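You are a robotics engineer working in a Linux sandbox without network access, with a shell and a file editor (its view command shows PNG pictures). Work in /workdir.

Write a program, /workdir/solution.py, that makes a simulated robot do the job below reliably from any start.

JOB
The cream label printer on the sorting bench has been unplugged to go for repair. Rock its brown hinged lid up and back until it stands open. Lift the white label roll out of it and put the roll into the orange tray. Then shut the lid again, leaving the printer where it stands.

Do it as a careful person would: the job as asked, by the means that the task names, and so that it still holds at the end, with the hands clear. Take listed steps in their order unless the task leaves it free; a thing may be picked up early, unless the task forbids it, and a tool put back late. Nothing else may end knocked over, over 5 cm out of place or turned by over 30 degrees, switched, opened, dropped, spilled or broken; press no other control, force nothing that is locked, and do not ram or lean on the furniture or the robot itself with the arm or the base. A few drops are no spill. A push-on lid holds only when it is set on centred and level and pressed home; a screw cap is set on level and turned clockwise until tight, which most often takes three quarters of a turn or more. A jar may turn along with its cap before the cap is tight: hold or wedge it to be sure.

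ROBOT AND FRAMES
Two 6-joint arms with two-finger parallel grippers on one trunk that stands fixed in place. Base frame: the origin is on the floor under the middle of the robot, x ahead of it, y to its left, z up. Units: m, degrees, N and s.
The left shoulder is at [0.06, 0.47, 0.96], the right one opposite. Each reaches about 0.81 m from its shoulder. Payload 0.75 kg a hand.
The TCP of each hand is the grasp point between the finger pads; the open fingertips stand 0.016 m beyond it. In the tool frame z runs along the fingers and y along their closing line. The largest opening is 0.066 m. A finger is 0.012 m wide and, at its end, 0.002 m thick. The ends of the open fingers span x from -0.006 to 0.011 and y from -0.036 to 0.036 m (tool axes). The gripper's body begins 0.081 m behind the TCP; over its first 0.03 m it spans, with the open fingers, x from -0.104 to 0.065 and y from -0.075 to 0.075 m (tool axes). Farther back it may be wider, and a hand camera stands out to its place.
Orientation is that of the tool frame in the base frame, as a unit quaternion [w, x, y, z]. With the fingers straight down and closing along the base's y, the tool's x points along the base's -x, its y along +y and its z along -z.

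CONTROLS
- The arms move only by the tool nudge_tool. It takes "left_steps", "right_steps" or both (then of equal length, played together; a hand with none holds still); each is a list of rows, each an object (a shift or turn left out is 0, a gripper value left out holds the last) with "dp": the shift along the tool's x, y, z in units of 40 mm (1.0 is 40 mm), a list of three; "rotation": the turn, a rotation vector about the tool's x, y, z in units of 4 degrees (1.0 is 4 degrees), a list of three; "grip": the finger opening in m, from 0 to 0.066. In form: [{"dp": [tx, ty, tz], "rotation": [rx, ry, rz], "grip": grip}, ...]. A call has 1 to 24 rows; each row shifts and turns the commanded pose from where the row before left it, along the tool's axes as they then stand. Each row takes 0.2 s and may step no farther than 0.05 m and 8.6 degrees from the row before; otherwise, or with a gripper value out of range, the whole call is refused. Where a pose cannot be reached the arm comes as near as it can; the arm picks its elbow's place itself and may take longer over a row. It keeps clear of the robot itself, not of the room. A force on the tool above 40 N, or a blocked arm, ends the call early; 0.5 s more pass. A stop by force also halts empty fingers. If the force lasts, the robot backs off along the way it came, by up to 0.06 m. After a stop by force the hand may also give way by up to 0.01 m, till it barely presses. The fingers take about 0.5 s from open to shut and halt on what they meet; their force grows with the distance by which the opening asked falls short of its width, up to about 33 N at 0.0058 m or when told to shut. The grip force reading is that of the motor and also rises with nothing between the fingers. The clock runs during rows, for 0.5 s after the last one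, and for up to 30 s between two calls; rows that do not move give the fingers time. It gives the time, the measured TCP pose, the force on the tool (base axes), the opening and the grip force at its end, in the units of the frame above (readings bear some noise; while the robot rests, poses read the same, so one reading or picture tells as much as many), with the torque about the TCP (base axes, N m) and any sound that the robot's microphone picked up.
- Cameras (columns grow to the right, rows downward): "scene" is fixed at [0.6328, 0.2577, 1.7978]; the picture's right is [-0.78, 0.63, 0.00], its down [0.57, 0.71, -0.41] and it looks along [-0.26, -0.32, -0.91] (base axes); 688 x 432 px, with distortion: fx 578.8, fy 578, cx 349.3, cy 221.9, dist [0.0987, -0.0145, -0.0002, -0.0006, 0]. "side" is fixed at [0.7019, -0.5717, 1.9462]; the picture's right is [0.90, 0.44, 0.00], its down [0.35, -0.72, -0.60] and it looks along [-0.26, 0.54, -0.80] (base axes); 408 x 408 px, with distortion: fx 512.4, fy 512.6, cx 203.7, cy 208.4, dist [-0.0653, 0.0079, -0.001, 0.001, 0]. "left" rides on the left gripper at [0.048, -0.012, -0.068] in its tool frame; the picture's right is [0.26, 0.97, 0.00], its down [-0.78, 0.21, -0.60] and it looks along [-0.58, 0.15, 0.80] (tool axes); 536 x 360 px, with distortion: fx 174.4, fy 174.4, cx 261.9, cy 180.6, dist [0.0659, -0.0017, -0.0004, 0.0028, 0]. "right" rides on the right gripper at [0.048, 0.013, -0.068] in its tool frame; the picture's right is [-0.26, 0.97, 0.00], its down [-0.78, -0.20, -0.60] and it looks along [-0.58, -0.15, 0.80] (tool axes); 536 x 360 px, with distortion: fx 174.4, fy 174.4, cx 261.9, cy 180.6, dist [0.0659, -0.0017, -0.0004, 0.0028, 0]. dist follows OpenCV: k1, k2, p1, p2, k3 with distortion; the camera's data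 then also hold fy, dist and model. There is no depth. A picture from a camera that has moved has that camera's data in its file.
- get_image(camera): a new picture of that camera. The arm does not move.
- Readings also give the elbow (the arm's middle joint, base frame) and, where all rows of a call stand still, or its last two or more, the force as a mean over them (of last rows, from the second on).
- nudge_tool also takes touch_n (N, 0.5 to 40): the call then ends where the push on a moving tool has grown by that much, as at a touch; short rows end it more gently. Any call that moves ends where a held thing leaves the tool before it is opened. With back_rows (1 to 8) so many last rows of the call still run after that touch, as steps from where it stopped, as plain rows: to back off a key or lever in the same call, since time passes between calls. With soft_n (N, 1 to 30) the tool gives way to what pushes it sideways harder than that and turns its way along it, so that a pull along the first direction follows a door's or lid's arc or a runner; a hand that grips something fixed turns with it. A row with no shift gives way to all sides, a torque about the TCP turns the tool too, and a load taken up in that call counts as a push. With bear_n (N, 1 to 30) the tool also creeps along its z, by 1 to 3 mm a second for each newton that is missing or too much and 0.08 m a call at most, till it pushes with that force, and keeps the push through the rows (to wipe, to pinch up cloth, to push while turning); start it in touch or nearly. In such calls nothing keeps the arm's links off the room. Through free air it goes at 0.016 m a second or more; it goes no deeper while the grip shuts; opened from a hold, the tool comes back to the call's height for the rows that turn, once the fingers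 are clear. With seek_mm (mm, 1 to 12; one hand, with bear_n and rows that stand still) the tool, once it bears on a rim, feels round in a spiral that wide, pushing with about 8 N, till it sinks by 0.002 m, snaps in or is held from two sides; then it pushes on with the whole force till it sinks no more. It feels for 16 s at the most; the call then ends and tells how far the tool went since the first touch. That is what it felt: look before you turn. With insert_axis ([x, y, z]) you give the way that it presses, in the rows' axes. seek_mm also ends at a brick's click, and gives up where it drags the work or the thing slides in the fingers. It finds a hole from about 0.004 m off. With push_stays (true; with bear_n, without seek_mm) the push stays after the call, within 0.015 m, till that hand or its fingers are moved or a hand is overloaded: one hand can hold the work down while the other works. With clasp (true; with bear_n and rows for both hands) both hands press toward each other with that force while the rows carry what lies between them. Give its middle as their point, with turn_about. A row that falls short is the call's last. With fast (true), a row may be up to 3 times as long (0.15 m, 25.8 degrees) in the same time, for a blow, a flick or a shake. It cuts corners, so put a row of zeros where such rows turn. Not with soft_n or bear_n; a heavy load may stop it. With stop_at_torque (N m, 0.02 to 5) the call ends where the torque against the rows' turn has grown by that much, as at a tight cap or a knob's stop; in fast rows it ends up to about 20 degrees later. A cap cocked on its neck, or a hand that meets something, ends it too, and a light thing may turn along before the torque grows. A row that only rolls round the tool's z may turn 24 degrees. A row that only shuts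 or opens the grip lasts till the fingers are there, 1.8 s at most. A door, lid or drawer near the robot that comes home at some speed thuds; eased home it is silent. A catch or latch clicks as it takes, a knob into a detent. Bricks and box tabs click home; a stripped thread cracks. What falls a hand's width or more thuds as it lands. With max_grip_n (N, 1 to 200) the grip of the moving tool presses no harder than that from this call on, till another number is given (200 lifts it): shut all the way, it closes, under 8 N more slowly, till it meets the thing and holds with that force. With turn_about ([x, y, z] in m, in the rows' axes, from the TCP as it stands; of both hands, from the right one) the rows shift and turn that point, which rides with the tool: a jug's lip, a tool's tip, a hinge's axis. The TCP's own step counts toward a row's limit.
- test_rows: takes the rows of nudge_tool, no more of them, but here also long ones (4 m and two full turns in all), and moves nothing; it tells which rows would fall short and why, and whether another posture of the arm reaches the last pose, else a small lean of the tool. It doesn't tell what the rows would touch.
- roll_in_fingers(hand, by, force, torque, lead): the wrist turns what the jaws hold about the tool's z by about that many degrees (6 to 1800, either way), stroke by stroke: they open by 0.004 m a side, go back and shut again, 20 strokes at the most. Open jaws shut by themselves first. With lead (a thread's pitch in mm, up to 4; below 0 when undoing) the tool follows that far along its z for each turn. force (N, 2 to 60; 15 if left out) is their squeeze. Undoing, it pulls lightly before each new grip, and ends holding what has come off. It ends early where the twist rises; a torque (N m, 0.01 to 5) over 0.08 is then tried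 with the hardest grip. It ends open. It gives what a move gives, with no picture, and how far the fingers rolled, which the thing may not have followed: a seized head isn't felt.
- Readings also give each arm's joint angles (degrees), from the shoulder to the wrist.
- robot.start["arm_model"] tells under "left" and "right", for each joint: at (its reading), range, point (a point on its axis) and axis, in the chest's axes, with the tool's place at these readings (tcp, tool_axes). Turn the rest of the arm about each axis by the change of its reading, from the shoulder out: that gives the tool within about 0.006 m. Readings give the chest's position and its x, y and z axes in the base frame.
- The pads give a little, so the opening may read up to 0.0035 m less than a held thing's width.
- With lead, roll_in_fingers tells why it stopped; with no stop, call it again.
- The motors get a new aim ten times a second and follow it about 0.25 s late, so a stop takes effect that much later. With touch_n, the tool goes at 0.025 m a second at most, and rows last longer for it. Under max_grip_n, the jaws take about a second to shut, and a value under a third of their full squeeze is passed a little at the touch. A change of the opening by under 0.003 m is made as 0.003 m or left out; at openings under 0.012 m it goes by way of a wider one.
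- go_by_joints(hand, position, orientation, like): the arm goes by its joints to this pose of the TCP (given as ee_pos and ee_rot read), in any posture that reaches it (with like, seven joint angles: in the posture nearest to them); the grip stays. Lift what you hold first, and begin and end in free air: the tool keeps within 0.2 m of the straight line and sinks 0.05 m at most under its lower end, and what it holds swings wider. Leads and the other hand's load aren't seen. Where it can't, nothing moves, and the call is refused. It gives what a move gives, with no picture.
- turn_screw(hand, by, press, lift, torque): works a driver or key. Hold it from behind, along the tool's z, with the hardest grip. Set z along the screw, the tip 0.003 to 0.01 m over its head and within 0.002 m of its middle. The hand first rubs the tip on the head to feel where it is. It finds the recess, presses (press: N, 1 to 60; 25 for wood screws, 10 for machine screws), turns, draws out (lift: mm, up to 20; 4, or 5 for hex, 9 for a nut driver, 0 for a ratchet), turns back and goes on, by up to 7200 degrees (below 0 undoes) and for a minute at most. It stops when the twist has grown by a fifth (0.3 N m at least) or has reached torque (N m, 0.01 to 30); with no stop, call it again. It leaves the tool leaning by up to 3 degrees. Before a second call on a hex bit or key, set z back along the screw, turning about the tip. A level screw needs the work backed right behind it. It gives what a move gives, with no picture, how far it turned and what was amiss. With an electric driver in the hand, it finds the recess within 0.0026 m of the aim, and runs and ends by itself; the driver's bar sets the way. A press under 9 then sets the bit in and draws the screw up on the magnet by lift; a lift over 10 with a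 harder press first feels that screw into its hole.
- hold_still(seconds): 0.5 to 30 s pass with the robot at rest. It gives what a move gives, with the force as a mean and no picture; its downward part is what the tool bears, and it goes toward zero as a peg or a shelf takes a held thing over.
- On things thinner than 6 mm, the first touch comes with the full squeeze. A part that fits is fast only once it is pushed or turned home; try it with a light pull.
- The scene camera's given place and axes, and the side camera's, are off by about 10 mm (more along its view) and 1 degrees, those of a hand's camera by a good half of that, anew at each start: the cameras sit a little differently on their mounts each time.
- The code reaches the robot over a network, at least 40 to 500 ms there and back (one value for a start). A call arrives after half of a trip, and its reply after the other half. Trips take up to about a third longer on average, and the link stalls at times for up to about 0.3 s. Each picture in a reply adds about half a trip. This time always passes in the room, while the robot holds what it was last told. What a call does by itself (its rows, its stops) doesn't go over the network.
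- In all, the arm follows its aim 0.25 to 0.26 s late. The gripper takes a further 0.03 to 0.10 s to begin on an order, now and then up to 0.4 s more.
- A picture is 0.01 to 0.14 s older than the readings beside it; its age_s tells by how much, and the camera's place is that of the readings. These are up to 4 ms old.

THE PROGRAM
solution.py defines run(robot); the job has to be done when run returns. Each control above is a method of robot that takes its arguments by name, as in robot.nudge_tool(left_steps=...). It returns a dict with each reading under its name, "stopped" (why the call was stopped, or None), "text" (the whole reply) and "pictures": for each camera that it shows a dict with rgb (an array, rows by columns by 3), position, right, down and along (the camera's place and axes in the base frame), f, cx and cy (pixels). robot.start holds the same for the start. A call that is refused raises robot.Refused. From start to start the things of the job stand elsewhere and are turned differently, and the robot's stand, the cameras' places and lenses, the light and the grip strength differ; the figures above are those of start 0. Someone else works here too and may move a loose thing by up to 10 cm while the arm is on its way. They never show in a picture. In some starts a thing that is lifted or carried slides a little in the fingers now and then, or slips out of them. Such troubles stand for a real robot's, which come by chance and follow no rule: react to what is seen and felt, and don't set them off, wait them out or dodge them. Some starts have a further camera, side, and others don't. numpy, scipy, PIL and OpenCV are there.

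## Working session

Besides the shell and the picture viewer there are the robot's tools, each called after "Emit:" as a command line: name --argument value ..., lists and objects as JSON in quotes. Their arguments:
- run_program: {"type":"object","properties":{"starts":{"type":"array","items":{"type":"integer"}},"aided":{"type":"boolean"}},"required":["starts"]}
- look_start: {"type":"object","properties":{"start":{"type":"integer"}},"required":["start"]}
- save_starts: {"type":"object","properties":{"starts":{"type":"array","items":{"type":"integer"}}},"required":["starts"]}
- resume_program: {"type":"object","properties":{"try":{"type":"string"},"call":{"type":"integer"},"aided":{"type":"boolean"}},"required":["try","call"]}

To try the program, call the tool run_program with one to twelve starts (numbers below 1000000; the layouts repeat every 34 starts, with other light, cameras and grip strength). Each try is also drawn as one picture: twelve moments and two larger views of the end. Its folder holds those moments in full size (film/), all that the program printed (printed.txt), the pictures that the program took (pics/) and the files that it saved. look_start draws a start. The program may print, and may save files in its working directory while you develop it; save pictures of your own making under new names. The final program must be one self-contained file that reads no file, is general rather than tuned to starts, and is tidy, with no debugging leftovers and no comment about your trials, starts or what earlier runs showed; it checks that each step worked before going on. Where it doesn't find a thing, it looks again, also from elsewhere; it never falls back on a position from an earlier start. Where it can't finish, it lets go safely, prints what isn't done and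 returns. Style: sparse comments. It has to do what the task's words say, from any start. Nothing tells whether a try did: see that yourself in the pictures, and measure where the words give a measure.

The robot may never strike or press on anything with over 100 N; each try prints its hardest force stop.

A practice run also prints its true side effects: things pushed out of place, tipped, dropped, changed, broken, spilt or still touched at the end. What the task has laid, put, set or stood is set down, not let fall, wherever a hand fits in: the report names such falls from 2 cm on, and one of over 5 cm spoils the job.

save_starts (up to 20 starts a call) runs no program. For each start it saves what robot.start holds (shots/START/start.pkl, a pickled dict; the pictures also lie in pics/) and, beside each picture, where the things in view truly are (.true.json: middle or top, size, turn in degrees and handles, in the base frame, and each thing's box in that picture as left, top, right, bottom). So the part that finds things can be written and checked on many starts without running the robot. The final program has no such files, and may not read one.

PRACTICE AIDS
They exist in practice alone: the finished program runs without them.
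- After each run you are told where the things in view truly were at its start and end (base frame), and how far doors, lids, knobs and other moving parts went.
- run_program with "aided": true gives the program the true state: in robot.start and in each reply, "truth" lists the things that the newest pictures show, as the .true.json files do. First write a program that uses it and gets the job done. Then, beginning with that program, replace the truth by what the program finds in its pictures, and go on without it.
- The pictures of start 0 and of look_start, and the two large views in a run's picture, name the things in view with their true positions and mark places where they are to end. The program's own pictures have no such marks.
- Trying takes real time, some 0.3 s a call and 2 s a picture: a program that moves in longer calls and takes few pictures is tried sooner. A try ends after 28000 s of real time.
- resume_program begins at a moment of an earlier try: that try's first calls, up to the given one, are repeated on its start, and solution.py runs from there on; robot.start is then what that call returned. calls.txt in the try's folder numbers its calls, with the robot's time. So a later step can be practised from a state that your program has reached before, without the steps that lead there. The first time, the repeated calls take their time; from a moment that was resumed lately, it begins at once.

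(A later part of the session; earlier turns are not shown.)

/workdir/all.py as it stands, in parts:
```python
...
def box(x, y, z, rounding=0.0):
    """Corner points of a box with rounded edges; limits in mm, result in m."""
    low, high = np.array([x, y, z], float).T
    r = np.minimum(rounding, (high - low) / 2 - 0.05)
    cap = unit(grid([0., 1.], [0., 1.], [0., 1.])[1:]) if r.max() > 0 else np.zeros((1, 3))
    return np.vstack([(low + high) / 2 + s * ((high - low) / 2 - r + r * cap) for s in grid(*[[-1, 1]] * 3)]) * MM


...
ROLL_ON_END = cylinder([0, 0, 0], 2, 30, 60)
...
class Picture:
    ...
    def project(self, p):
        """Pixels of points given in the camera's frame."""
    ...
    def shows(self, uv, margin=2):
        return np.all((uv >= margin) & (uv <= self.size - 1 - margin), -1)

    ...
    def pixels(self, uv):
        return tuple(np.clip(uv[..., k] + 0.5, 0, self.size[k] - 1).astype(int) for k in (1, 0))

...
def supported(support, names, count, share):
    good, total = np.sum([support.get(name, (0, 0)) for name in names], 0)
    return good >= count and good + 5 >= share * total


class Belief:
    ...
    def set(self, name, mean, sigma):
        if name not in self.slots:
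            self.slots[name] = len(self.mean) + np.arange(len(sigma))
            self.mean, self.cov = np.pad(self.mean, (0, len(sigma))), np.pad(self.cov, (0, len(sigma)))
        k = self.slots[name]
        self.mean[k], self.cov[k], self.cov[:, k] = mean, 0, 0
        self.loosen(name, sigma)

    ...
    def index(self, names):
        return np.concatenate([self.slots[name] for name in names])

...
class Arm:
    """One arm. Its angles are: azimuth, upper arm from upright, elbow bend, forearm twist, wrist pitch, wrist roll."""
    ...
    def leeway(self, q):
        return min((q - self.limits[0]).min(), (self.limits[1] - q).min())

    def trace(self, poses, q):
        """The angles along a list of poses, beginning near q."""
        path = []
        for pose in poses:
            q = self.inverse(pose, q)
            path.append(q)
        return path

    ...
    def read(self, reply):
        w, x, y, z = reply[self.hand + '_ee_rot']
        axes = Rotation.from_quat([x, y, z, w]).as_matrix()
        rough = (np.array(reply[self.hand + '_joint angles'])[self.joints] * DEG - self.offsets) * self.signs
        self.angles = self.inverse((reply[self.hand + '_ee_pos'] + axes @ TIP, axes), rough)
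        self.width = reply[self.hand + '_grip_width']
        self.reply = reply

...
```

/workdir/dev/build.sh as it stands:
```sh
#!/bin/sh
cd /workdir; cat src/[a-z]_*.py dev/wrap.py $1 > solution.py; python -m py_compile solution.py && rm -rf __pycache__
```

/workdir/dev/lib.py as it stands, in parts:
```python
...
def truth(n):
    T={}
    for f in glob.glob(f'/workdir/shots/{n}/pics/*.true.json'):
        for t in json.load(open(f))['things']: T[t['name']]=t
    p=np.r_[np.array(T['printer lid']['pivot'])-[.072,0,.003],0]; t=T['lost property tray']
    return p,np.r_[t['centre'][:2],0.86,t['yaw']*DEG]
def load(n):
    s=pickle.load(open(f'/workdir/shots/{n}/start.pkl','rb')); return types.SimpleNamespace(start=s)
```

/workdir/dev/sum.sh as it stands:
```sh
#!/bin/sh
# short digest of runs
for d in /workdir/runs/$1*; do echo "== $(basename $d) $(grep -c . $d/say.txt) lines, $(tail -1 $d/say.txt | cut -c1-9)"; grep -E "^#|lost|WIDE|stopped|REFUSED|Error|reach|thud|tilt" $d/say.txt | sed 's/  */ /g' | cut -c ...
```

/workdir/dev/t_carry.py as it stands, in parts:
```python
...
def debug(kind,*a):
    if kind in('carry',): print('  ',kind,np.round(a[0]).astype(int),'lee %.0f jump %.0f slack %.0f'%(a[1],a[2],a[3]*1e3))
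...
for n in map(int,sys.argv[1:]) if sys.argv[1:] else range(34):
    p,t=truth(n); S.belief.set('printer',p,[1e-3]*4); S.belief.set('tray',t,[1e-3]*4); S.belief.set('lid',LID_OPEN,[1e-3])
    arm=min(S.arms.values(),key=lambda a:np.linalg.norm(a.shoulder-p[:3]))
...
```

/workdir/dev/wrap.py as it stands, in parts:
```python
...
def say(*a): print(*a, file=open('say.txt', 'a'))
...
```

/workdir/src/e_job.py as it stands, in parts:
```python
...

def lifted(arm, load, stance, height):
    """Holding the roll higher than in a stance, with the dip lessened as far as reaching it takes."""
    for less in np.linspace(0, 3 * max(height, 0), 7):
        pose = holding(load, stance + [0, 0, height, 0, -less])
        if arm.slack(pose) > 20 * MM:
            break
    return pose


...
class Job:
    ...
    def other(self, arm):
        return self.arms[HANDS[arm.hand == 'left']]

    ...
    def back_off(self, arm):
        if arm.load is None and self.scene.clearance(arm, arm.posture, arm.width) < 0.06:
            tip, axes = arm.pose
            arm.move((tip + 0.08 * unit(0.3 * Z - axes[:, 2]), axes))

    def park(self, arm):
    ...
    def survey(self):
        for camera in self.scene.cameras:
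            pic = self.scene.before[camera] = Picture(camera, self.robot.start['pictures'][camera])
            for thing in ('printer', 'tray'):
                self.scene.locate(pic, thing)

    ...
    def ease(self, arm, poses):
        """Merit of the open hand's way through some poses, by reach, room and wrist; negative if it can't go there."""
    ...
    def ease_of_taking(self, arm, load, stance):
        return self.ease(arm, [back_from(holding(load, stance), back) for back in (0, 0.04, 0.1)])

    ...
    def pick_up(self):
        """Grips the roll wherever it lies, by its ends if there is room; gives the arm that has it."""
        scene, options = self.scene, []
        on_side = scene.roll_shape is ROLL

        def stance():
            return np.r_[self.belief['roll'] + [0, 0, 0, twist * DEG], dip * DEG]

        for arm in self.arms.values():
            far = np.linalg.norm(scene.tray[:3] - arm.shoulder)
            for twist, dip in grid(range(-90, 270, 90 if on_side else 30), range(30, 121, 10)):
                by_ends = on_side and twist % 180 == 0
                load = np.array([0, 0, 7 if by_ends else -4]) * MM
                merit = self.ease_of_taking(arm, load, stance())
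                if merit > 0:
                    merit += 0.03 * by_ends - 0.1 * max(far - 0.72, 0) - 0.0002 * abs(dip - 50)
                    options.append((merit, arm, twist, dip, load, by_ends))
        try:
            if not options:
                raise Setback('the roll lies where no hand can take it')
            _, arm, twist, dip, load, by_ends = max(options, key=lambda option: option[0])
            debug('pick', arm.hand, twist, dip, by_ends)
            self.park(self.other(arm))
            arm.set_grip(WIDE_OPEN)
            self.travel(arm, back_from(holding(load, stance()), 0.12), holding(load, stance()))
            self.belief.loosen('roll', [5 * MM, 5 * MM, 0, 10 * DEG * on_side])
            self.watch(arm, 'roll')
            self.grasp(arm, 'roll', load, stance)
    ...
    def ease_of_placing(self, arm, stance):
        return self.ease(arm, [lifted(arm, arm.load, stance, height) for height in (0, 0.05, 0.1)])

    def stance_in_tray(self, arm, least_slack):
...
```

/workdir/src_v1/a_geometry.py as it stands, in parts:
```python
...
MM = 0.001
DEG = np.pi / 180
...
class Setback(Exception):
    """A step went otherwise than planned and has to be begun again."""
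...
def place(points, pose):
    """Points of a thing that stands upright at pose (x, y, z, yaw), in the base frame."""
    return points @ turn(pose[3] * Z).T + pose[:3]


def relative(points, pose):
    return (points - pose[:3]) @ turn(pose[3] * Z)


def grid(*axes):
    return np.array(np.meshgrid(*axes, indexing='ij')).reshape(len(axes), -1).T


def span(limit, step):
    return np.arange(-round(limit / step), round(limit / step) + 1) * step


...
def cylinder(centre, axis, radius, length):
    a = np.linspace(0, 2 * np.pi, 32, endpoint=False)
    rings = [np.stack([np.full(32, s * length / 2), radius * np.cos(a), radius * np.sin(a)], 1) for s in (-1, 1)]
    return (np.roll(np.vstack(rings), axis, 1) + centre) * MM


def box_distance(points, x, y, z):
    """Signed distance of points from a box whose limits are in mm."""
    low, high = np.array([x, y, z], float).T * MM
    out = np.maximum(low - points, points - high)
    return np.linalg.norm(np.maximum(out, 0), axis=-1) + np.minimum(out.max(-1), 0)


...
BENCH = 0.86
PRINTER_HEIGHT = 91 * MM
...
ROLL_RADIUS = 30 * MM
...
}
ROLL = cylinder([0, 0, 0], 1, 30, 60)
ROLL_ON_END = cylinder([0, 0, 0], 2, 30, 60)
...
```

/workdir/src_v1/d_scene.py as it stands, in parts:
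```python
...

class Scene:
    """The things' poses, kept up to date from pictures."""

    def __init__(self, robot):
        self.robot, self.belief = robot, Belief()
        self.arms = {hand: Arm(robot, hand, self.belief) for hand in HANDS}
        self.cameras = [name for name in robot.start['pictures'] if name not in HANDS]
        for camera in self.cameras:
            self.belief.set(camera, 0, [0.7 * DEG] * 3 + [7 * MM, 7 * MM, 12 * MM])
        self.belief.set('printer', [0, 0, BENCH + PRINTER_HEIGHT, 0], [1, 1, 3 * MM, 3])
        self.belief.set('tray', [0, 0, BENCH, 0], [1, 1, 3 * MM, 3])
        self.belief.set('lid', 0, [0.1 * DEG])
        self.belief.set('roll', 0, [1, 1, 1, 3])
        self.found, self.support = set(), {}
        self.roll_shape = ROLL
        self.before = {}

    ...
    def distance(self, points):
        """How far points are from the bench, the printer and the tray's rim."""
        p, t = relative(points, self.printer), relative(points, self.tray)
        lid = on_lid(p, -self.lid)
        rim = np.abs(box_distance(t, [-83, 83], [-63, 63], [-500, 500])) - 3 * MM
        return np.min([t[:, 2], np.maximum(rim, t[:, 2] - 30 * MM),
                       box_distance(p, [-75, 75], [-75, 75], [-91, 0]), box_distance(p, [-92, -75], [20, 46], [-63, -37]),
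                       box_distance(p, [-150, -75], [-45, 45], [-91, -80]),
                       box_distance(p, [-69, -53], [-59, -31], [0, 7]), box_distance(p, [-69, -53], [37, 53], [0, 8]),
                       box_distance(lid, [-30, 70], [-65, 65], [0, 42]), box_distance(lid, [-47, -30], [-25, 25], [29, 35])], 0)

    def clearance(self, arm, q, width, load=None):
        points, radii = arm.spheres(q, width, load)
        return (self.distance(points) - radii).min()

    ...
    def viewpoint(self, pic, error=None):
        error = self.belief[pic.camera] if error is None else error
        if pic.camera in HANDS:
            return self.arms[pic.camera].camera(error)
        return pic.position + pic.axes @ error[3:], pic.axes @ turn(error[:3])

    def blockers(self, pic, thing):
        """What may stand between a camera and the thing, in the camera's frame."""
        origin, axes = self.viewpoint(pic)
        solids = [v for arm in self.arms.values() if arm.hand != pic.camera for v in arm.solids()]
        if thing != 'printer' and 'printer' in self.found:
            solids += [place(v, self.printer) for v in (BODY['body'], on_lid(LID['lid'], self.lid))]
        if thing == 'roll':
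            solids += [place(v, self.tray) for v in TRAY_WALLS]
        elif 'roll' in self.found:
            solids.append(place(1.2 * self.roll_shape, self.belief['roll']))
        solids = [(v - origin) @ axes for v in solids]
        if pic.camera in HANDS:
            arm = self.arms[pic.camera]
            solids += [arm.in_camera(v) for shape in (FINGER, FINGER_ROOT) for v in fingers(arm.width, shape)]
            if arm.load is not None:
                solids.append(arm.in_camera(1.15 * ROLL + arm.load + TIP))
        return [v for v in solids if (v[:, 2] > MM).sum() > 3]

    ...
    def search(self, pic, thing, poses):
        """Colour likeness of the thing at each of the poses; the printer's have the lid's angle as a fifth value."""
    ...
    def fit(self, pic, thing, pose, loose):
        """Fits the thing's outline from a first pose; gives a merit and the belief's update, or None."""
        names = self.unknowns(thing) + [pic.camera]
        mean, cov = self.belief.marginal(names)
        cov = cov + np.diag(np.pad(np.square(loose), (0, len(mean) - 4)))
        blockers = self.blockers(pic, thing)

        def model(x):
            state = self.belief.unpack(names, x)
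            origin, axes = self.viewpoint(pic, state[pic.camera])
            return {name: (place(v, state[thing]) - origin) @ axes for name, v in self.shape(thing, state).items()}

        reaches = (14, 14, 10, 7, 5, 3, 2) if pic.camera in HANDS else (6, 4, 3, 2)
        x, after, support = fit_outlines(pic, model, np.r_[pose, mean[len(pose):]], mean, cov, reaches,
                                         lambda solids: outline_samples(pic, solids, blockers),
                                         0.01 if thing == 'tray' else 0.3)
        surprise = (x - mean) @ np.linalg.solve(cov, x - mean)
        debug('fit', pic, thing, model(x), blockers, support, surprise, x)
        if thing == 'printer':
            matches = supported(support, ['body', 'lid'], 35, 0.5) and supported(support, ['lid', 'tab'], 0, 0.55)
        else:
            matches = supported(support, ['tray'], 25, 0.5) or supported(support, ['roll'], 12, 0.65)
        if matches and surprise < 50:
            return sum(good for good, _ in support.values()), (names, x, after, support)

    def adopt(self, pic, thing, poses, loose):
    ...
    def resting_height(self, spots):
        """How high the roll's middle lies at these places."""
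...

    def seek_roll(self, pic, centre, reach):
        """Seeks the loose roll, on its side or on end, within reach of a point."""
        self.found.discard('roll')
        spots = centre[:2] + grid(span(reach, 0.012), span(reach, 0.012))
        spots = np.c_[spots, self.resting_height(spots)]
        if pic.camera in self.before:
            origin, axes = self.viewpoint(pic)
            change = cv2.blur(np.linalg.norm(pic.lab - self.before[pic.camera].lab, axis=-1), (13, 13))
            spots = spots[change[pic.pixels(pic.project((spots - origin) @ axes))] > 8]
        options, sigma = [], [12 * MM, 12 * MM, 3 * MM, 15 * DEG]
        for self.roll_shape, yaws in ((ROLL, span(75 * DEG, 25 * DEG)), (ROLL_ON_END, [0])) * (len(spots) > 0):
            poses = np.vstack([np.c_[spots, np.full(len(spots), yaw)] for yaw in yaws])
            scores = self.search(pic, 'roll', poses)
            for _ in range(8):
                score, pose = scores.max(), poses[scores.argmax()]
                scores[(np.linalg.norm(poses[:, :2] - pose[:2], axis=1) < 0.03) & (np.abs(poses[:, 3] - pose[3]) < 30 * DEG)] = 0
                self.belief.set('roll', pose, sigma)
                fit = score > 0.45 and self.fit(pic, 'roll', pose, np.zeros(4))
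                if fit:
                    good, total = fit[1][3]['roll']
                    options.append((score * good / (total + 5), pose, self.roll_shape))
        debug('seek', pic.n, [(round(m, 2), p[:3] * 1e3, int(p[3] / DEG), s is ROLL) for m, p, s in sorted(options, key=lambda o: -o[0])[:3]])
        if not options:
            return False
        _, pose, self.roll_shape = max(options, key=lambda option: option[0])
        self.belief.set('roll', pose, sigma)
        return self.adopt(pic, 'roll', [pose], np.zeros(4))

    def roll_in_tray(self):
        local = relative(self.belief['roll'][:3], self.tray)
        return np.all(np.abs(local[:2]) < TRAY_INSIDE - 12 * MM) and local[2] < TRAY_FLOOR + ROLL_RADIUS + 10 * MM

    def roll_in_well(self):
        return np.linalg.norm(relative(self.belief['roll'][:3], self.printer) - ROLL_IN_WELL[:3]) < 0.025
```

View /workdir/pics/a.jpg

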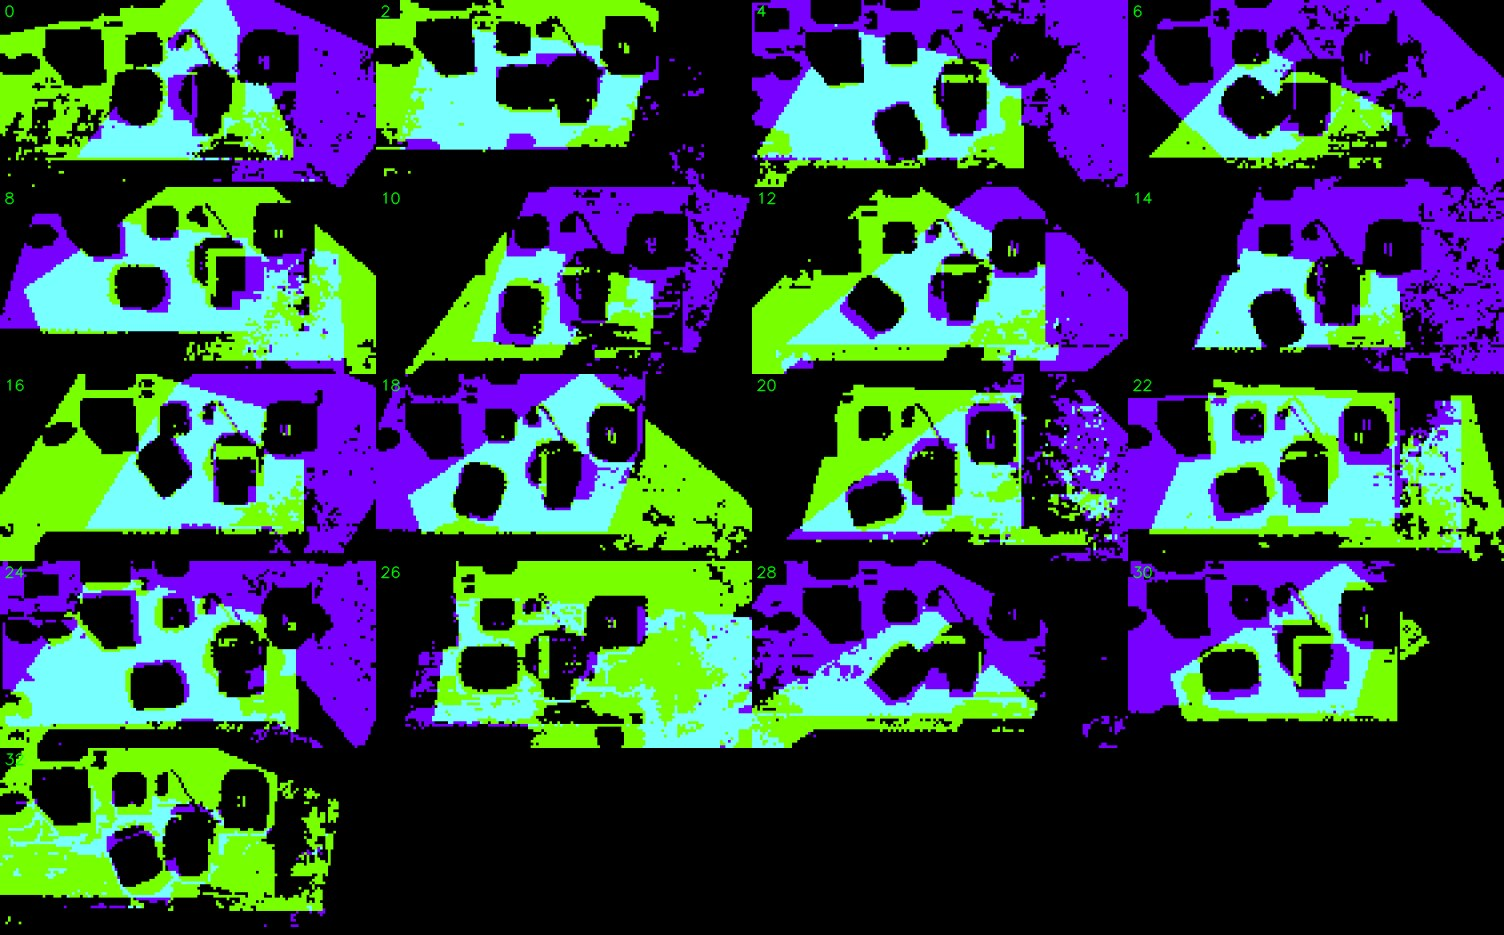

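```bash
cd /workdir && python - <<'E'
p='src/a_geometry.py'; s=open(p).read()
s=s.replace('''ROLL = cylinder([0, 0, 0], 1, 30, 60)''','''BODY_BOUNDS = [([-75, 75], [-75, 75], [-91, 0]), ([-92, -75], [20, 46], [-63, -37]), ([-150, -75], [-45, 45], [-91, -80]),
               ([-69, -53], [-59, -31], [0, 7]), ([-69, -53], [37, 53], [0, 8])]
LID_BOUNDS = [([-30, 70], [-65, 65], [0, 42]), ([-47, -30], [-25, 25], [29, 35])]
ROLL = cylinder([0, 0, 0], 1, 30, 60)''')
s=s.replace('''def box_distance(points, x, y, z):''','''def box_distance(points, x, y, z=(-1e4, 1e4)):''')
open(p,'w').write(s)

p='src/d_scene.py'; s=open(p).read()
a=s.index("        rim = np.abs(box_distance"); b=s.index("    def clearance(")
s=s[:a]+'''        rim = np.abs(box_distance(t, [-83, 83], [-63, 63])) - 3 * MM
        return np.min([t[:, 2], np.maximum(rim, t[:, 2] - 30 * MM)] + [box_distance(p, *b) for b in BODY_BOUNDS]
                      + [box_distance(lid, *b) for b in LID_BOUNDS], 0)

    def room(self, spots):
        """How far spots on the bench are from the printer, the tray and whatever else was seen lying there."""
        p, t = relative(spots, self.printer), relative(spots, self.tray)
        cluttered = np.ones(len(BENCH_GRID), bool)
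        for pic in self.first_pictures.values():
            colours, seen = self.on_bench(pic)
            cluttered &= ~seen | (np.linalg.norm((colours - np.median(colours[seen], 0)) / [2.5, 1, 1.5], axis=1) > 8)
        clutter = np.sort(np.linalg.norm((spots[:, None] - BENCH_GRID[cluttered])[..., :2], axis=-1), 1)[:, 6]
        return np.min([box_distance(p, *b[:2]) for b in BODY_BOUNDS] + [box_distance(t, [-86, 86], [-66, 66]), clutter], 0)

'''+s[b:]
s=s.replace('''    def blockers(self''','''    def on_bench(self, pic):
        """The colours at a grid of points on the bench, and which of the points are in the picture."""
        origin, axes = self.viewpoint(pic)
        points = (BENCH_GRID - origin) @ axes
        uv = pic.project(points)
        colours = pic.lab[pic.pixels(uv)]
        return colours, pic.shows(uv) & (points[:, 2] > 0) & (colours[:, 0] > 25)

    def blockers(self''')
s=s.replace('self.before','self.first_pictures')
s=s.replace('''class Scene:''','''BENCH_GRID = grid(0.55 + span(0.22, 0.01), span(0.4, 0.01), [BENCH])


class Scene:''')
open(p,'w').write(s)

p='src/e_job.py'; s=open(p).read()
s=s.replace('scene.before','scene.first_pictures')
s=s.replace('''def lifted(arm''','''def stance_of(arm):
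    tip, axes = arm.pose
    return np.r_[tip + axes @ arm.load, np.arctan2(-axes[0, 1], axes[1, 1]), np.arctan2(-axes[2, 2], -axes[2, 0])]


def lifted(arm''')
s=s.replace('''        tip, axes = arm.pose
        start = np.r_[tip + axes @ arm.load, np.arctan2(-axes[0, 1], axes[1, 1]), np.arctan2(-axes[2, 2], -axes[2, 0])]
''','''        start = stance_of(arm)
''')
s=s.replace('''        return self.ease(arm, [lifted(arm, arm.load, stance, height) for height in (0, 0.05, 0.1)])
''','''        merit = self.ease(arm, [lifted(arm, arm.load, stance, height) for height in (0, 0.04, 0.08)])
        if merit < 0:
            return merit
        path = arm.trace([lifted(arm, arm.load, s, 0.05) for s in np.linspace(stance_of(arm), stance, 8)], arm.posture)
        return merit + 0.01 * (min(min(abs(q[4]), arm.leeway(q)) for q in path) > 12 * DEG)
''')
a=s.index("        scene, options = self.scene, []\n        for x, y in grid([-0.14"); b=s.index("        if not options:\n            raise Setback('there is no room")
s=s[:a]+'''        scene, options = self.scene, []
        spots = place(grid(np.arange(-0.17, -0.04, 0.02), span(0.26, 0.02), [ROLL_RADIUS - PRINTER_HEIGHT]), scene.printer)
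        far = np.max([np.linalg.norm(spots - a.shoulder, axis=1) for a in self.arms.values()], 0)
        room = scene.room(spots)
        order = np.argsort(np.maximum(far, 0.66) - 2 * np.minimum(room, 0.065) - 0.15 * spots[:, 0])
        for centre in spots[order][room[order] > 0.05][:6]:
            for azimuth, dip in grid(-arm.side * np.arange(30, 106, 15) * DEG, self.dips[-3:]):
                merit = self.ease_of_placing(arm, np.r_[centre, azimuth, dip])
                if merit > 0:
                    taking = [self.ease_of_taking(self.other(arm), 7 * MM * Z, np.r_[centre, azimuth + np.pi, d * DEG])
                              for d in (40, 60, 80)]
                    options.append((merit + max(taking) + 0.01 * abs(np.sin(azimuth)), np.r_[centre, azimuth, dip]))
'''+s[b:]
open(p,'w').write(s)
p='dev/t_carry.py'; s=open(p).read()
s=s.replace("    p,t=truth(n);","    S.first_pictures={c:Picture(c,load(n).start['pictures'][c]) for c in ('scene',)}\n    p,t=truth(n);")
open(p,'w').write(s)
E
python dev/t_carry.py 0 2 7 9 10 12 13 17 19
```

```text
0 right [30.2 10.2] [54.2 25. ] slack 22 gap 13 t 0.1
   carry [106 106 106 106 106 106 106  85  61  52  46  46  46  46  46] lee 14 jump 7 slack 20
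2 right BENCH [425.  90. 890.] [90. 40.] 0.838493824005127
   carry [105 105 105 105 111 111 105 111 114 114 105  90  66  42  42  42] lee 21 jump 7 slack 21
7 right BENCH [375.  90. 890.] [90. 40.] 1.038123369216919
   carry [105 105 105 105 111 111 105 111 114 114 105  90  66  42  42  42] lee 25 jump 7 slack 24
9 left [-18.3  -0. ] [43. 40.] slack 238 gap 20 t 2.4
   carry [106 106 106 106 106 106 103  79  55  46  46  46  46  46  46  46  46] lee 24 jump 4 slack 23
10 right [-18.4  -0. ] [74.5 32. ] slack 48 gap 18 t 0.5
   carry [106 106 106 106 106 106 106 106  88  64  52  46  46  46  46  46  46] lee 23 jump 8 slack 41
12 right BENCH [395.  40. 890.] [75. 50.] 0.7668280601501465
   carry [105 105 105 105 111 105 105 114 114 111 105  87  63  42] lee 36 jump 5 slack 61
13 right [-16.5  -0. ] [44.6 25. ] slack 22 gap 14 t 0.1
   carry [106 106 106 106 106 106 103  82  58  46  46  46  46  46  46  46] lee 14 jump 3 slack 21
17 left [0. 0.] [-9.5 25. ] slack 367 gap 19 t 2.3
   carry [106 106 106 106 106 106  97  73  49  46  46  46  46  46  46] lee 24 jump 7 slack 23
19 right [-34.8   0. ] [47.1 25. ] slack 30 gap 15 t 0.1
   carry [106 106 106 106 106 106 106  91  67  46  46  46  46  46  46  46  46] lee 16 jump 3 slack 25
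```

```bash
cd /workdir && python - <<'E'
p='src/d_scene.py'; s=open(p).read()
s=s.replace('''        blockers = self.blockers(pic, thing)

        def model(x):''','''        blockers = self.blockers(pic, thing)
        if thing == 'roll':
            # The roll's underside fades into its shadow.
            origin, axes = self.viewpoint(pic)
            blockers.append((place(box([-60, 60], [-60, 60], [-40, -16]), pose) - origin) @ axes)

        def model(x):''')
a=s.index("    def seek_roll("); b=s.index("    def roll_in_tray(")
s=s[:a]+'''    def paleness(self, pic, pose):
        """How much lighter and less yellow than the bench a roll at this pose looks."""
        origin, axes = self.viewpoint(pic)
        uv = pic.project((place(0.55 * self.roll_shape, pose) + 8 * MM * Z - origin) @ axes)
        colours, seen = self.on_bench(pic)
        return (np.median(pic.lab[pic.pixels(uv)], 0) - np.median(colours[seen], 0)) * [1, -1, -1]

    def seek_roll(self, pic, centre, reach):
        """Seeks the loose roll, on its side or on end, within reach of a point."""
        self.found.discard('roll')
        spots = centre[:2] + grid(span(reach, 0.012), span(reach, 0.012))
        spots = np.c_[spots, self.resting_height(spots)]
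        if pic.camera in self.first_pictures:
            origin, axes = self.viewpoint(pic)
            change = cv2.blur(np.linalg.norm(pic.lab - self.first_pictures[pic.camera].lab, axis=-1), (13, 13))
            spots = spots[change[pic.pixels(pic.project((spots - origin) @ axes))] > 8]
        options, sigma = [], [12 * MM, 12 * MM, 3 * MM, 15 * DEG]
        for self.roll_shape, yaws in ((ROLL, span(75 * DEG, 25 * DEG)), (ROLL_ON_END, [0])) * (len(spots) > 0):
            poses = np.vstack([np.c_[spots, np.full(len(spots), yaw)] for yaw in yaws])
            scores = self.search(pic, 'roll', poses)
            for _ in range(8):
                score, pose = scores.max(), poses[scores.argmax()]
                scores[(np.linalg.norm(poses[:, :2] - pose[:2], axis=1) < 0.03) & (np.abs(poses[:, 3] - pose[3]) < 30 * DEG)] = 0
                self.belief.set('roll', pose, sigma)
                fit = score > 0.4 and self.fit(pic, 'roll', pose, np.zeros(4))
                if fit:
                    good, total = fit[1][3]['roll']
                    pale = self.paleness(pic, fit[1][1][:4])
                    debug('cand', pic.n, fit[1][1][:3] * 1e3, int(fit[1][1][3] / DEG), self.roll_shape is ROLL, 'score %.2f' % score, good, total, pale)
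                    if pale[0] > 0 and pale[2] > 4:
                        options.append((score * good / (total + 5), pose, self.roll_shape))
        if not options:
            return False
        _, pose, self.roll_shape = max(options, key=lambda option: option[0])
        self.belief.set('roll', pose, sigma)
        return self.adopt(pic, 'roll', [pose], np.zeros(4))

'''+s[b:]
s=s[:s.index("\n    def roll_in_well(")]
s=s.replace("supported(support, ['roll'], 12, 0.65)","supported(support, ['roll'], 12, 0.72)")
open(p,'w').write(s)
E
cat > dev/inject.py <<'E'

# ======== development: let the roll go at a random row of the carry
INJ = dict(n=None, lo=4, hi=34)
_send = Arm.send
def send(self, targets, grip=None):
    if INJ['n'] is None:
        INJ['n'] = int(np.random.default_rng(int(np.asarray(self.robot.start['pictures']['scene']['rgb']).sum())).integers(INJ['lo'], INJ['hi']))
    if self.load is not None and grip is None and INJ['n'] >= 0:
        if INJ['n'] < len(targets):
            n = INJ['n']; INJ['n'] = -1
            t = list(targets[:n + 2]) + [targets[min(n + 1, len(targets) - 1)]] * 3
            say('# INJECT', n, 'of', len(targets))
            _send(self, t, np.array([0.0] * n + [0.063] * 2 + [0.0] * 200)[:1] if False else None) if False else None
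            if n: _send(self, t[:n])
            _send(self, t[n:n + 3], 0.064)
            _send(self, t[-3:], 0.0)
            return False
        INJ['n'] -= len(targets)
    return _send(self, targets, grip)
Arm.send = send
E
sed -i '/if False else None/d' dev/inject.py; sh dev/build.sh
```

```text
(no output)
```

Emit:
run_program --starts '[1021,1031,7]' --aided true

```text
start 1021: the program ran to its end; ended at 115 s after 75 calls; force stops 0; side effects: none; picture: runs/016_start1021/film.png
truly, at the start (base frame, m): printer lid middle [0.562, -0.08, 0.981], turned to -0.0 degrees (shut 0.0, open 95.0); lost property tray middle [0.477, 0.14, 0.875], turned 131.0 degrees; print button middle [0.484, -0.125, 0.954], slid to -0.0 (shut 0.0, open 0.004); printer switch middle [0.483, -0.035, 0.954], turned to -0.0 degrees (shut 0.0, open 18.0); label dial middle [0.462, -0.047, 0.901], turned to 0.0 degrees (shut 0.0, open 180.0); label printer middle [0.508, -0.08, 0.905], turned -90.0 degrees
truly, at the end (base frame, m): printer lid middle [0.562, -0.08, 0.981], turned to -0.0 degrees (shut 0.0, open 95.0); label roll middle [0.468, 0.133, 0.894], turned -48.0 degrees; lost property tray middle [0.477, 0.14, 0.875], turned 131.0 degrees
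truly, parts that move: printer lid turns from 0 (shut) to 95 (open) degrees: -0 at the start, -0 to 94.2 on the way, -0 at the end; print button slides from 0 (shut) to 4 (open) mm: -0 at the start, -0 to -0 on the way, -0 at the end; printer switch turns from 0 (shut) to 18 (open) degrees: -0 at the start, -0 to -0 on the way, -0 at the end; label dial turns from 0 (shut) to 180 (open) degrees: 0 at the start, 0 to 0 on the way, 0 at the end; peg jaw turns from 0 (shut) to 14 (open) degrees: -0 at the start, -0 to -0 on the way, -0 at the end; peg jaw turns from 0 (shut) to 14 (open) degrees: -0 at the start, -0 to -0 on the way, -0 at the end; peg jaw turns from 0 (shut) to 14 (open) degrees: -0 at the start, -0 to -0 on the way, -0 at the end; peg jaw turns from 0 (shut) to 14 (open) degrees: -0 at the start, -0 to -0 on the way, -0 at the end

start 1031: the program ran to its end; ended at 146 s after 78 calls; force stops 0; side effects: none; picture: runs/016_start1031/film.png
truly, at the start (base frame, m): printer lid middle [0.562, 0.02, 0.981], turned to -0.0 degrees (shut 0.0, open 95.0); lost property tray middle [0.457, 0.317, 0.875], turned -170.0 degrees; print button middle [0.484, -0.025, 0.954], slid to -0.0 (shut 0.0, open 0.004); printer switch middle [0.483, 0.065, 0.954], turned to -0.0 degrees (shut 0.0, open 18.0); label dial middle [0.462, 0.053, 0.901], turned to 0.0 degrees (shut 0.0, open 180.0); label printer middle [0.508, 0.02, 0.905], turned -90.0 degrees
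truly, at the end (base frame, m): printer lid middle [0.562, 0.02, 0.981], turned to -0.0 degrees (shut 0.0, open 95.0); label roll middle [0.433, 0.311, 0.894], turned -81.0 degrees; lost property tray middle [0.457, 0.317, 0.875], turned -170.0 degrees
truly, parts that move: printer lid turns from 0 (shut) to 95 (open) degrees: -0 at the start, -0 to 95 on the way, -0 at the end; print button slides from 0 (shut) to 4 (open) mm: -0 at the start, -0 to -0 on the way, -0 at the end; printer switch turns from 0 (shut) to 18 (open) degrees: -0 at the start, -0 to -0 on the way, -0 at the end; label dial turns from 0 (shut) to 180 (open) degrees: 0 at the start, 0 to 0 on the way, 0 at the end; peg jaw turns from 0 (shut) to 14 (open) degrees: -0 at the start, -0 to -0 on the way, -0 at the end; tester button slides from 0 (shut) to 4 (open) mm: -0 at the start, -0 to -0 on the way, -0 at the end; peg jaw turns from 0 (shut) to 14 (open) degrees: -0 at the start, -0 to -0 on the way, -0 at the end; peg jaw turns from 0 (shut) to 14 (open) degrees: -0 at the start, -0 to -0 on the way, -0 at the end

start 7: the program ran to its end; ended at 260 s after 186 calls; force stops 0; side effects: label roll was let fall 3 cm into its place; picture: runs/016_start7/film.png
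truly, at the start (base frame, m): printer lid middle [0.562, -0.03, 0.981], turned to -0.0 degrees (shut 0.0, open 95.0); lost property tray middle [0.538, 0.174, 0.875], turned 66.0 degrees; printer switch middle [0.483, 0.015, 0.954], turned to -0.0 degrees (shut 0.0, open 18.0); print button middle [0.484, -0.075, 0.954], slid to -0.0 (shut 0.0, open 0.004); label dial middle [0.462, 0.003, 0.901], turned to 0.0 degrees (shut 0.0, open 180.0); label printer middle [0.508, -0.03, 0.905], turned -90.0 degrees
truly, at the end (base frame, m): printer lid middle [0.649, -0.03, 1.007], turned to 94.4 degrees (shut 0.0, open 95.0); label roll middle [0.423, 0.04, 0.89], turned -4.0 degrees; lost property tray middle [0.539, 0.174, 0.875], turned 66.0 degrees
truly, parts that move: printer lid turns from 0 (shut) to 95 (open) degrees: -0 at the start, -0 to 95 on the way, 94.4 at the end; printer switch turns from 0 (shut) to 18 (open) degrees: -0 at the start, -0 to -0 on the way, -0 at the end; print button slides from 0 (shut) to 4 (open) mm: -0 at the start, -0 to -0 on the way, -0 at the end; label dial turns from 0 (shut) to 180 (open) degrees: 0 at the start, 0 to 0 on the way, 0 at the end; peg jaw turns from 0 (shut) to 14 (open) degrees: -0 at the start, -0 to -0 on the way, -0 at the end; peg jaw turns from 0 (shut) to 14 (open) degrees: -0 at the start, -0 to -0 on the way, -0 at the end; peg jaw turns from 0 (shut) to 14 (open) degrees: -0 at the start, -0 to -0 on the way, -0 at the end; peg jaw turns from 0 (shut) to 14 (open) degrees: -0 at the start, -0 to -0 on the way, -0 at the end
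Not done: put the roll into the tray; shut the lid (the fingers did not get the roll)
```

```bash
cd /workdir; sh dev/sum.sh 016 200 12; echo; tail -n +38 runs/016_start1021/say.txt | head -22 | cut -c1-200; echo; tail -n +38 runs/016_start7/say.txt | head -70 | cut -c1-230
```

```text
== 016_start1021 84 lines, cpu 21.12
# tray [473.2 139.5 894. ] [40.9 25. ]
# carry [106. 106. 106. 106. 106. 106. 103. 85. 61. 52. 46. 46. 46.] 23.5868520608197 2.4416162551677383 0.05254377816877476
# cand 22 [462.7 135.4 894. ] 42 True score 0.75 74 79 [12.3 3. 15.9]
# cand 22 [466.1 134. 894.2] 40 True score 0.58 74 79 [12. 3. 15.9]
== 016_start1031 87 lines, cpu 23.49
# tray [441.8 316.9 894. ] [ 9.5 50. ]
# carry [106. 106. 106. 106. 106. 106. 97. 73. 49. 46. 46. 46. 46. 46. 46. 46.] 23.197074245071843 5.601242878251496 0.020890034586025896
# cand 23 [437.1 314.9 893.9] 9 True score 0.82 65 96 [13.4 3.7 20.6]
# cand 23 [437.4 314.7 894. ] 7 True score 0.70 65 96 [13.6 3.8 20.6]
== 016_start7 207 lines, cpu 45.77
 loca 3 side tray WIDE [542.3 159.2 859.9 65.6] t51/66 s0 
# bench [391.8 92.5 888.1] [45. 50.]
# carry [103.1 103.1 103.1 103.1 103.1 103.1 112.1 112.1 103.1 97.1 73.1 49.1] 12.441192212454865 2.665796719367074 0.0231090003403992
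# cand 21 [391. 90.9 889.7] 45 True score 0.62 67 68 [15.1 1.9 12.2]
# cand 21 [391.1 91.2 889.7] 43 True score 0.57 67 68 [15. 1.9 12.1]
# pick left 180 50 True
# tray [536.2 172.1 893.9] [-17. 50.]
# carry [45.9 45.9 45.9 45.9 45.9 45.9 45.9 45.9 45.9 45.9 45.9 45.9 45.9 45.9 45.9 45.9 45.9] 34.15048678451559 8.764487032701856 0.0660467750852245
64 nudge l 24 t97.7 [452.8 130.2 963.1] F [2.3 0.4 1.1] w0.0 g26 stopped in row 14 (left hand): the held thing left the tool; the commanded pose is now the measured one left joints allow a turn about 
# setback the roll is not in the fingers
# setback the fingers did not get the roll
# setback the fingers did not get the roll

  loca 18 right printer  [539.8 -79.3 949.8  -0.4] lid 93.6 [26.  -0.1 -1.3  0.1] b92/92 l83/84 t2/18 r87/91 s0 [23.6  0.5 11.7]  T:94.1 [545. -80. 951.] tray [477. 140.] roll [570. -80. 950.]
35 nudge r 3 t53.0 [548.  -87.9 973.8] F [-5.6 -3.9  5.1] w59.3 g33  
  loca 19 scene tray  [473.1 139.5 860.1 -49.8]   t115/117 s0   T:94.1 [545. -80. 951.] tray [477. 140.] roll [570. -79. 950.]
  loca 20 side tray  [473.2 139.5 860.  -49.7]   t62/65 s0   T:94.1 [545. -80. 951.] tray [477. 140.] roll [570. -79. 950.]
# tray [473.2 139.5 894. ] [40.9 25. ]
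# carry [106. 106. 106. 106. 106. 106. 103.  85.  61.  52.  46.  46.  46.] 23.5868520608197 2.4416162551677383 0.05254377816877476
38 nudge r 7 t56.0 [ 547.4  -88.6 1009.3] F [  2.4   2.1 -10.2] w59.3 g33  
39 nudge r 2 t57.2 [ 548.4  -89.3 1016.5] F [ 6.1  6.6 -7.2] w59.3 g32  
40 nudge r 24 t62.6 [469.5  95.1 959.9] F [-10.1 -17.9   2.3] w59.3 g33  
41 nudge r 3 t63.8 [459.2 120.5 958.5] F [ -9.3 -19.5   2. ] w59.3 g33  
  loca 21 right tray  [473.  139.8 859.6 -49.7]   t117/118 s0 [-0.4 -4.3 93. ]  T:94.2 [545. -80. 951.] tray [477. 140.] roll [476. 138. 939.]
43 nudge r 9 t66.4 [459.2 121.5 924.2] F [-1.1  2.5  4.5] w59.3 g33  
44 nudge r 5 t67.9 [460.7 121.9 916. ] F [-0.3  3.   4.5] w59.3 g33  
45 nudge r 1 t68.7 [460.7 122.1 915.8] F [ -6.3 -10.    5.7] w59.3 g33  
46 nudge r 3 t70.0 [460.9 122.2 915.8] F [ -6.6 -11.1   5. ] w65.9 g0  
47 nudge r 9 t72.4 [461.3 120.8 953.9] F [ 1.7  2.6 -8.9] w65.9 g0  
48 go_by r 0 t76.0 [ 419.2  101.5 1007.5] F [ 6.8 10.5 -4.9] w65.9 g0  
# cand 22 [462.7 135.4 894. ] 42 True score 0.75 74 79 [12.3  3.  15.9]
# cand 22 [466.1 134.  894.2] 40 True score 0.58 74 79 [12.   3.  15.9]
  loca 22 right roll  [462.7 135.4 894.   42.1]   r74/79 s1 [-49.3  -1.1  92.8]  T:94.2 [545. -80. 951.] tray [477. 140.] roll [468. 133. 894.]
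  loca 23 right tray  [472.2 140.7 859.2 -49.7]   t89/105 s0 [  1.3 -60.  127.9]  T:94.2 [545. -80. 951.] tray [477. 140.] roll [468. 133. 894.]
51 go_by r 0 t78.1 [ 386.8 -113.9 1089. ] F [ 8.6 13.5  2.4] w65.9 g0  

35 nudge r 3 t53.9 [551.4 -23.6 975.3] F [-6.8 -7.4  2.1] w59.2 g34  
  loca 19 scene tray  [535.8 172.4 859.9  65.3]   t103/106 s0   T:94.3 [545. -30. 951.] tray [538. 174.] roll [570. -28. 950.]
  loca 20 side tray  [535.8 172.5 859.9  65.3]   t42/54 s0   T:94.3 [545. -30. 951.] tray [538. 174.] roll [570. -28. 950.]
# bench [391.8  92.5 888.1] [45. 50.]
# carry [103.1 103.1 103.1 103.1 103.1 103.1 112.1 112.1 103.1  97.1  73.1  49.1] 12.441192212454865 2.665796719367074 0.0231090003403992
38 nudge r 6 t57.5 [ 551.6  -23.7 1013.4] F [-4.3 -6.  -9.4] w59.2 g33  
39 nudge r 24 t62.9 [396.8  79.1 979.2] F [0.7 4.2 6.1] w59.2 g33  
40 nudge r 3 t64.0 [382.6  89.4 959.3] F [1.3 4.4 4.9] w59.2 g33  
41 nudge r 8 t66.2 [382.7  90.5 922.5] F [1.2 5.4 4.3] w59.2 g33  
42 nudge r 4 t67.6 [384.3  89.7 914.3] F [1.1 4.5 6. ] w59.2 g33  
43 nudge r 1 t68.4 [385.7  89.8 914.5] F [0.6 3.8 5.2] w59.2 g33  
44 nudge r 3 t70.0 [386.4  89.6 914.7] F [3.9 5.9 2.6] w66.0 g0  
45 nudge r 9 t72.3 [385.3  88.8 956.4] F [-0.1  1.  -8.6] w66.0 g0  
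46 go_by r 0 t76.7 [ 347.4   53.9 1006.7] F [ 5.8 12.2 -2.7] w66.0 g0  
# cand 21 [391.   90.9 889.7] 45 True score 0.62 67 68 [15.1  1.9 12.2]
# cand 21 [391.1  91.2 889.7] 43 True score 0.57 67 68 [15.   1.9 12.1]
  loca 21 right roll  [391.   90.9 889.7  45.2]   r67/68 s0 [-49.7   1.2 100.1]  T:94.4 [545. -30. 951.] tray [538. 174.] roll [394.  86. 890.]
# pick left 180 50 True
48 go_by r 0 t79.3 [ 299.6 -474.1 1192.2] F [11.   1.7  8.9] w66.0 g0  
49 go_by l 0 t81.5 [ 454.5  153.7 1000.3] F [-20.4  10.3  -4.9] w66.0 g0  
  loca 22 left roll  [392.9  87.  889.4  44.2]   r50/72 s0 [85.1  7.8 96.5]  T:94.4 [545. -30. 951.] tray [538. 174.] roll [394.  86. 890.]
51 nudge l 4 t83.0 [440.8 128.2 974.5] F [ 3.9 -1.8  5.2] w66.0 g0  
  loca 23 left roll  [392.8  86.7 889.4  43.9]   r59/86 s0 [58.  -0.8 70.5]  T:94.4 [545. -30. 951.] tray [538. 174.] roll [394.  86. 890.]
53 nudge l 3 t84.4 [426.7 115.2 945.3] F [ 20.8 -11.    0.9] w66.0 g0  
54 nudge l 1 t85.2 [425.1 116.  949.1] F [ 9. -6. -5.] w66.0 g0  
  loca 24 left roll  [392.3  87.  889.5  43.7]   r67/99 s0 [38.7  1.5 45. ]  T:94.4 [545. -30. 951.] tray [538. 174.] roll [394.  86. 890.]
56 nudge l 2 t86.3 [417.1 106.3 936.6] F [ 22.2 -12.7  -0.3] w66.0 g0  
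  loca 25 left roll  [392.   87.1 889.5  43.7]   r71/82 s0 [26.2 -0.7 31.9]  T:94.4 [545. -30. 951.] tray [538. 174.] roll [394.  86. 890.]
58 nudge l 5 t88.1 [398.6  90.5 912.4] F [ 4.7 -2.   5. ] w66.0 g0  
  loca 26 left roll  [391.5  87.  889.4  44.3]   r93/101 s0 [2.7 0.8 7.7]  T:94.4 [545. -30. 951.] tray [538. 174.] roll [394.  86. 890.]
60 nudge l 3 t89.7 [398.5  90.4 912. ] F [-0.9  1.6  4.6] w59.2 g33  
  loca 27 scene tray  [536.2 172.1 859.9  65.3]   t58/64 s0   T:94.4 [545. -30. 951.] tray [538. 174.] roll [393.  87. 889.]
  loca 28 side tray  [536.2 172.1 859.9  65.3]   t28/40 s0   T:94.4 [545. -30. 951.] tray [538. 174.] roll [393.  87. 889.]
# tray [536.2 172.1 893.9] [-17.  50.]
# carry [45.9 45.9 45.9 45.9 45.9 45.9 45.9 45.9 45.9 45.9 45.9 45.9 45.9 45.9 45.9 45.9 45.9] 34.15048678451559 8.764487032701856 0.0660467750852245
63 nudge l 6 t94.0 [396.9  91.4 955.7] F [  0.    0.  -10.1] w59.2 g32  
64 nudge l 24 t97.7 [452.8 130.2 963.1] F [2.3 0.4 1.1] w0.0 g26 stopped in row 14 (left hand): the held thing left the tool; the commanded pose is now the measured one left joints allow a turn about the tool's z of: [90.0, -250.0
# setback the roll is not in the fingers
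65 nudge l 7 t99.7 [ 450.   172.5 1044.6] F [ 0.5 -1.9 -8.1] w0.0 g26  
66 go_by l 0 t101.5 [ 302.2  466.7 1190.5] F [ 1.4 -1.2 -7.7] w0.0 g26  
67 go_by r 0 t103.4 [ 389.   -65.7 1085.6] F [ -8.  -14.9  -6.1] w66.0 g0  
  loca 29 right printer  [542.  -28.7 949.4  -0.2] lid 93.7 [18.2 -0.  -1.7 -0. ] b82/111 l57/68 t20/22 r15/26 s1 [-145.2  -39.8  117.2]  T:94.4 [545. -30. 951.] tray [539. 174.] roll [423.  40. 890.]
69 nudge r 14 t107.5 [ 478.9  -24.1 1030.6] F [-11.1 -19.1  -4. ] w66.0 g0  
  loca 30 right printer  [542.  -28.7 949.4  -0.2] lid 93.7 [18.2  0.2 -1.7 -0.1] b121/144 l75/75 t17/17 r10/54 s0 [-49.6  -1.9  63.6]  T:94.4 [545. -30. 951.] tray [539. 174.] roll [423.  40. 890.]
71 nudge r 3 t109.3 [ 501.   -22.4 1011.6] F [-11.9 -19.   -2.6] w66.0 g0  
  loca 31 right printer  [542.  -28.7 949.4  -0.2] lid 93.7 [18.2  0.1 -1.8 -0.1] b153/180 l77/78 t17/17 r3/59 s0 [-27.3  -0.4  44.5]  T:94.4 [545. -30. 951.] tray [539. 174.] roll [423.  40. 890.]
73 nudge r 2 t111.0 [517.5 -21.5 997.6] F [-13.5 -19.   -2.2] w66.0 g0  
  loca 32 right printer  [542.  -28.6 949.4  -0.3] lid 93.7 [18.3  0.1 -1.9 -0.1] b193/206 l72/79 t17/18 r3/66 s0 [-10.6   0.2  30.4]  T:94.4 [545. -30. 951.] tray [539. 174.] roll [423.  40. 890.]
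75 nudge r 5 t113.2 [545.  -22.2 977.3] F [-15.7 -19.4  -0.6] w66.0 g0  
  loca 33 right printer  [541.9 -28.7 949.4  -0.3] lid 93.7 [19.9  0.3 -2.9 -0.1] b91/91 l76/79 t1/18 r22/79 s1 [16.6 -0.1 10.1]  T:94.4 [545. -30. 951.] tray [539. 174.] roll [423.  40. 890.]
77 nudge r 3 t115.4 [545.7 -21.4 977.9] F [-4.  -5.4  2. ] w0.0 g25  
78 nudge r 3 t117.0 [545.8 -20.3 977.8] F [-5.3 -6.8  2. ] w66.0 g0  
# setback the fingers did not get the roll
79 nudge r 7 t119.0 [ 491.9  -19.5 1036.5] F [13.3 21.2  1.4] w66.0 g0  
80 go_by r 0 t120.2 [ 388.6  -65.7 1088.7] F [ 9.8 16.6  5.1] w66.0 g0  
  loca 34 right printer  [541.9 -28.7 949.4  -0.3] lid 93.7 [18.4  0.  -1.7 -0. ] b79/112 l64/68 t21/22 r15/25 s1 [-145.2  -40.3  119.9]  T:94.4 [545. -30. 951.] tray [539. 174.] roll [423.  40. 890.]
82 nudge r 15 t124.4 [ 476.7  -24.4 1029.9] F [-11.4 -19.4  -3.1] w66.0 g0  
  loca 35 right printer  [541.9 -28.8 949.4  -0.2] lid 93.7 [18.3 -1.7 -1.5  0.4] b114/142 l73/73 t15/17 r20/53 s1 [-51.8  -2.2  62.7]  T:94.4 [545. -30. 951.] tray [539. 174.] roll [423.  40. 890.]
84 nudge r 3 t126.2 [ 501.6  -24.1 1011.2] F [-12.8 -18.4  -1.8] w66.0 g0  
  loca 36 right printer  [541.9 -28.7 949.4  -0.2] lid 93.7 [18.5 -1.5 -1.7  0.6] b166/181 l75/76 t17/17 r9/59 s0 [-26.7  -2.1  44. ]  T:94.4 [545. -30. 951.] tray [539. 174.] roll [423.  40. 890.]
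86 nudge r 2 t127.8 [517.1 -25.  998.4] F [-13.6 -19.2  -2. ] w66.0 g0  
87 nudge r 1 t128.6 [517.7 -23.1 999.1] F [-13.4 -20.8  -3.9] w66.0 g0  
  loca 37 right printer  [541.8 -28.7 949.4  -0.3] lid 93.8 [18.5 -1.6 -1.6  0.6] b194/206 l77/78 t14/18 r3/66 s0 [-10.6  -1.2  31.9]  T:94.4 [545. -30. 951.] tray [539. 174.] roll [423.  40. 890.]
89 nudge r 6 t131.1 [545.1 -22.5 978.6] F [-15.3 -20.5  -1.2] w66.0 g0  
  loca 38 right printer  [541.8 -28.7 949.4  -0.3] lid 93.8 [19.2 -1.6 -2.1  0.4] b97/97 l74/77 t6/18 r27/81 s0 [16.7 -0.4 11.5]  T:94.4 [545. -30. 951.] tray [539. 174.] roll [423.  40. 890.]
91 nudge r 3 t133.4 [546.4 -21.7 979.4] F [-4.1 -2.9  1.8] w0.0 g23  
92 nudge r 3 t134.9 [546.2 -21.6 978.9] F [-5.8 -8.1  0.8] w66.0 g0  
# setback the fingers did not get the roll
93 nudge r 7 t136.9 [ 492.7  -21.8 1037.7] F [14.3 21.8  1.7] w66.0 g0  
94 go_by r 0 t138.2 [ 389.1  -64.3 1088. ] F [ 9.7 16.3  3.5] w66.0 g0  
```

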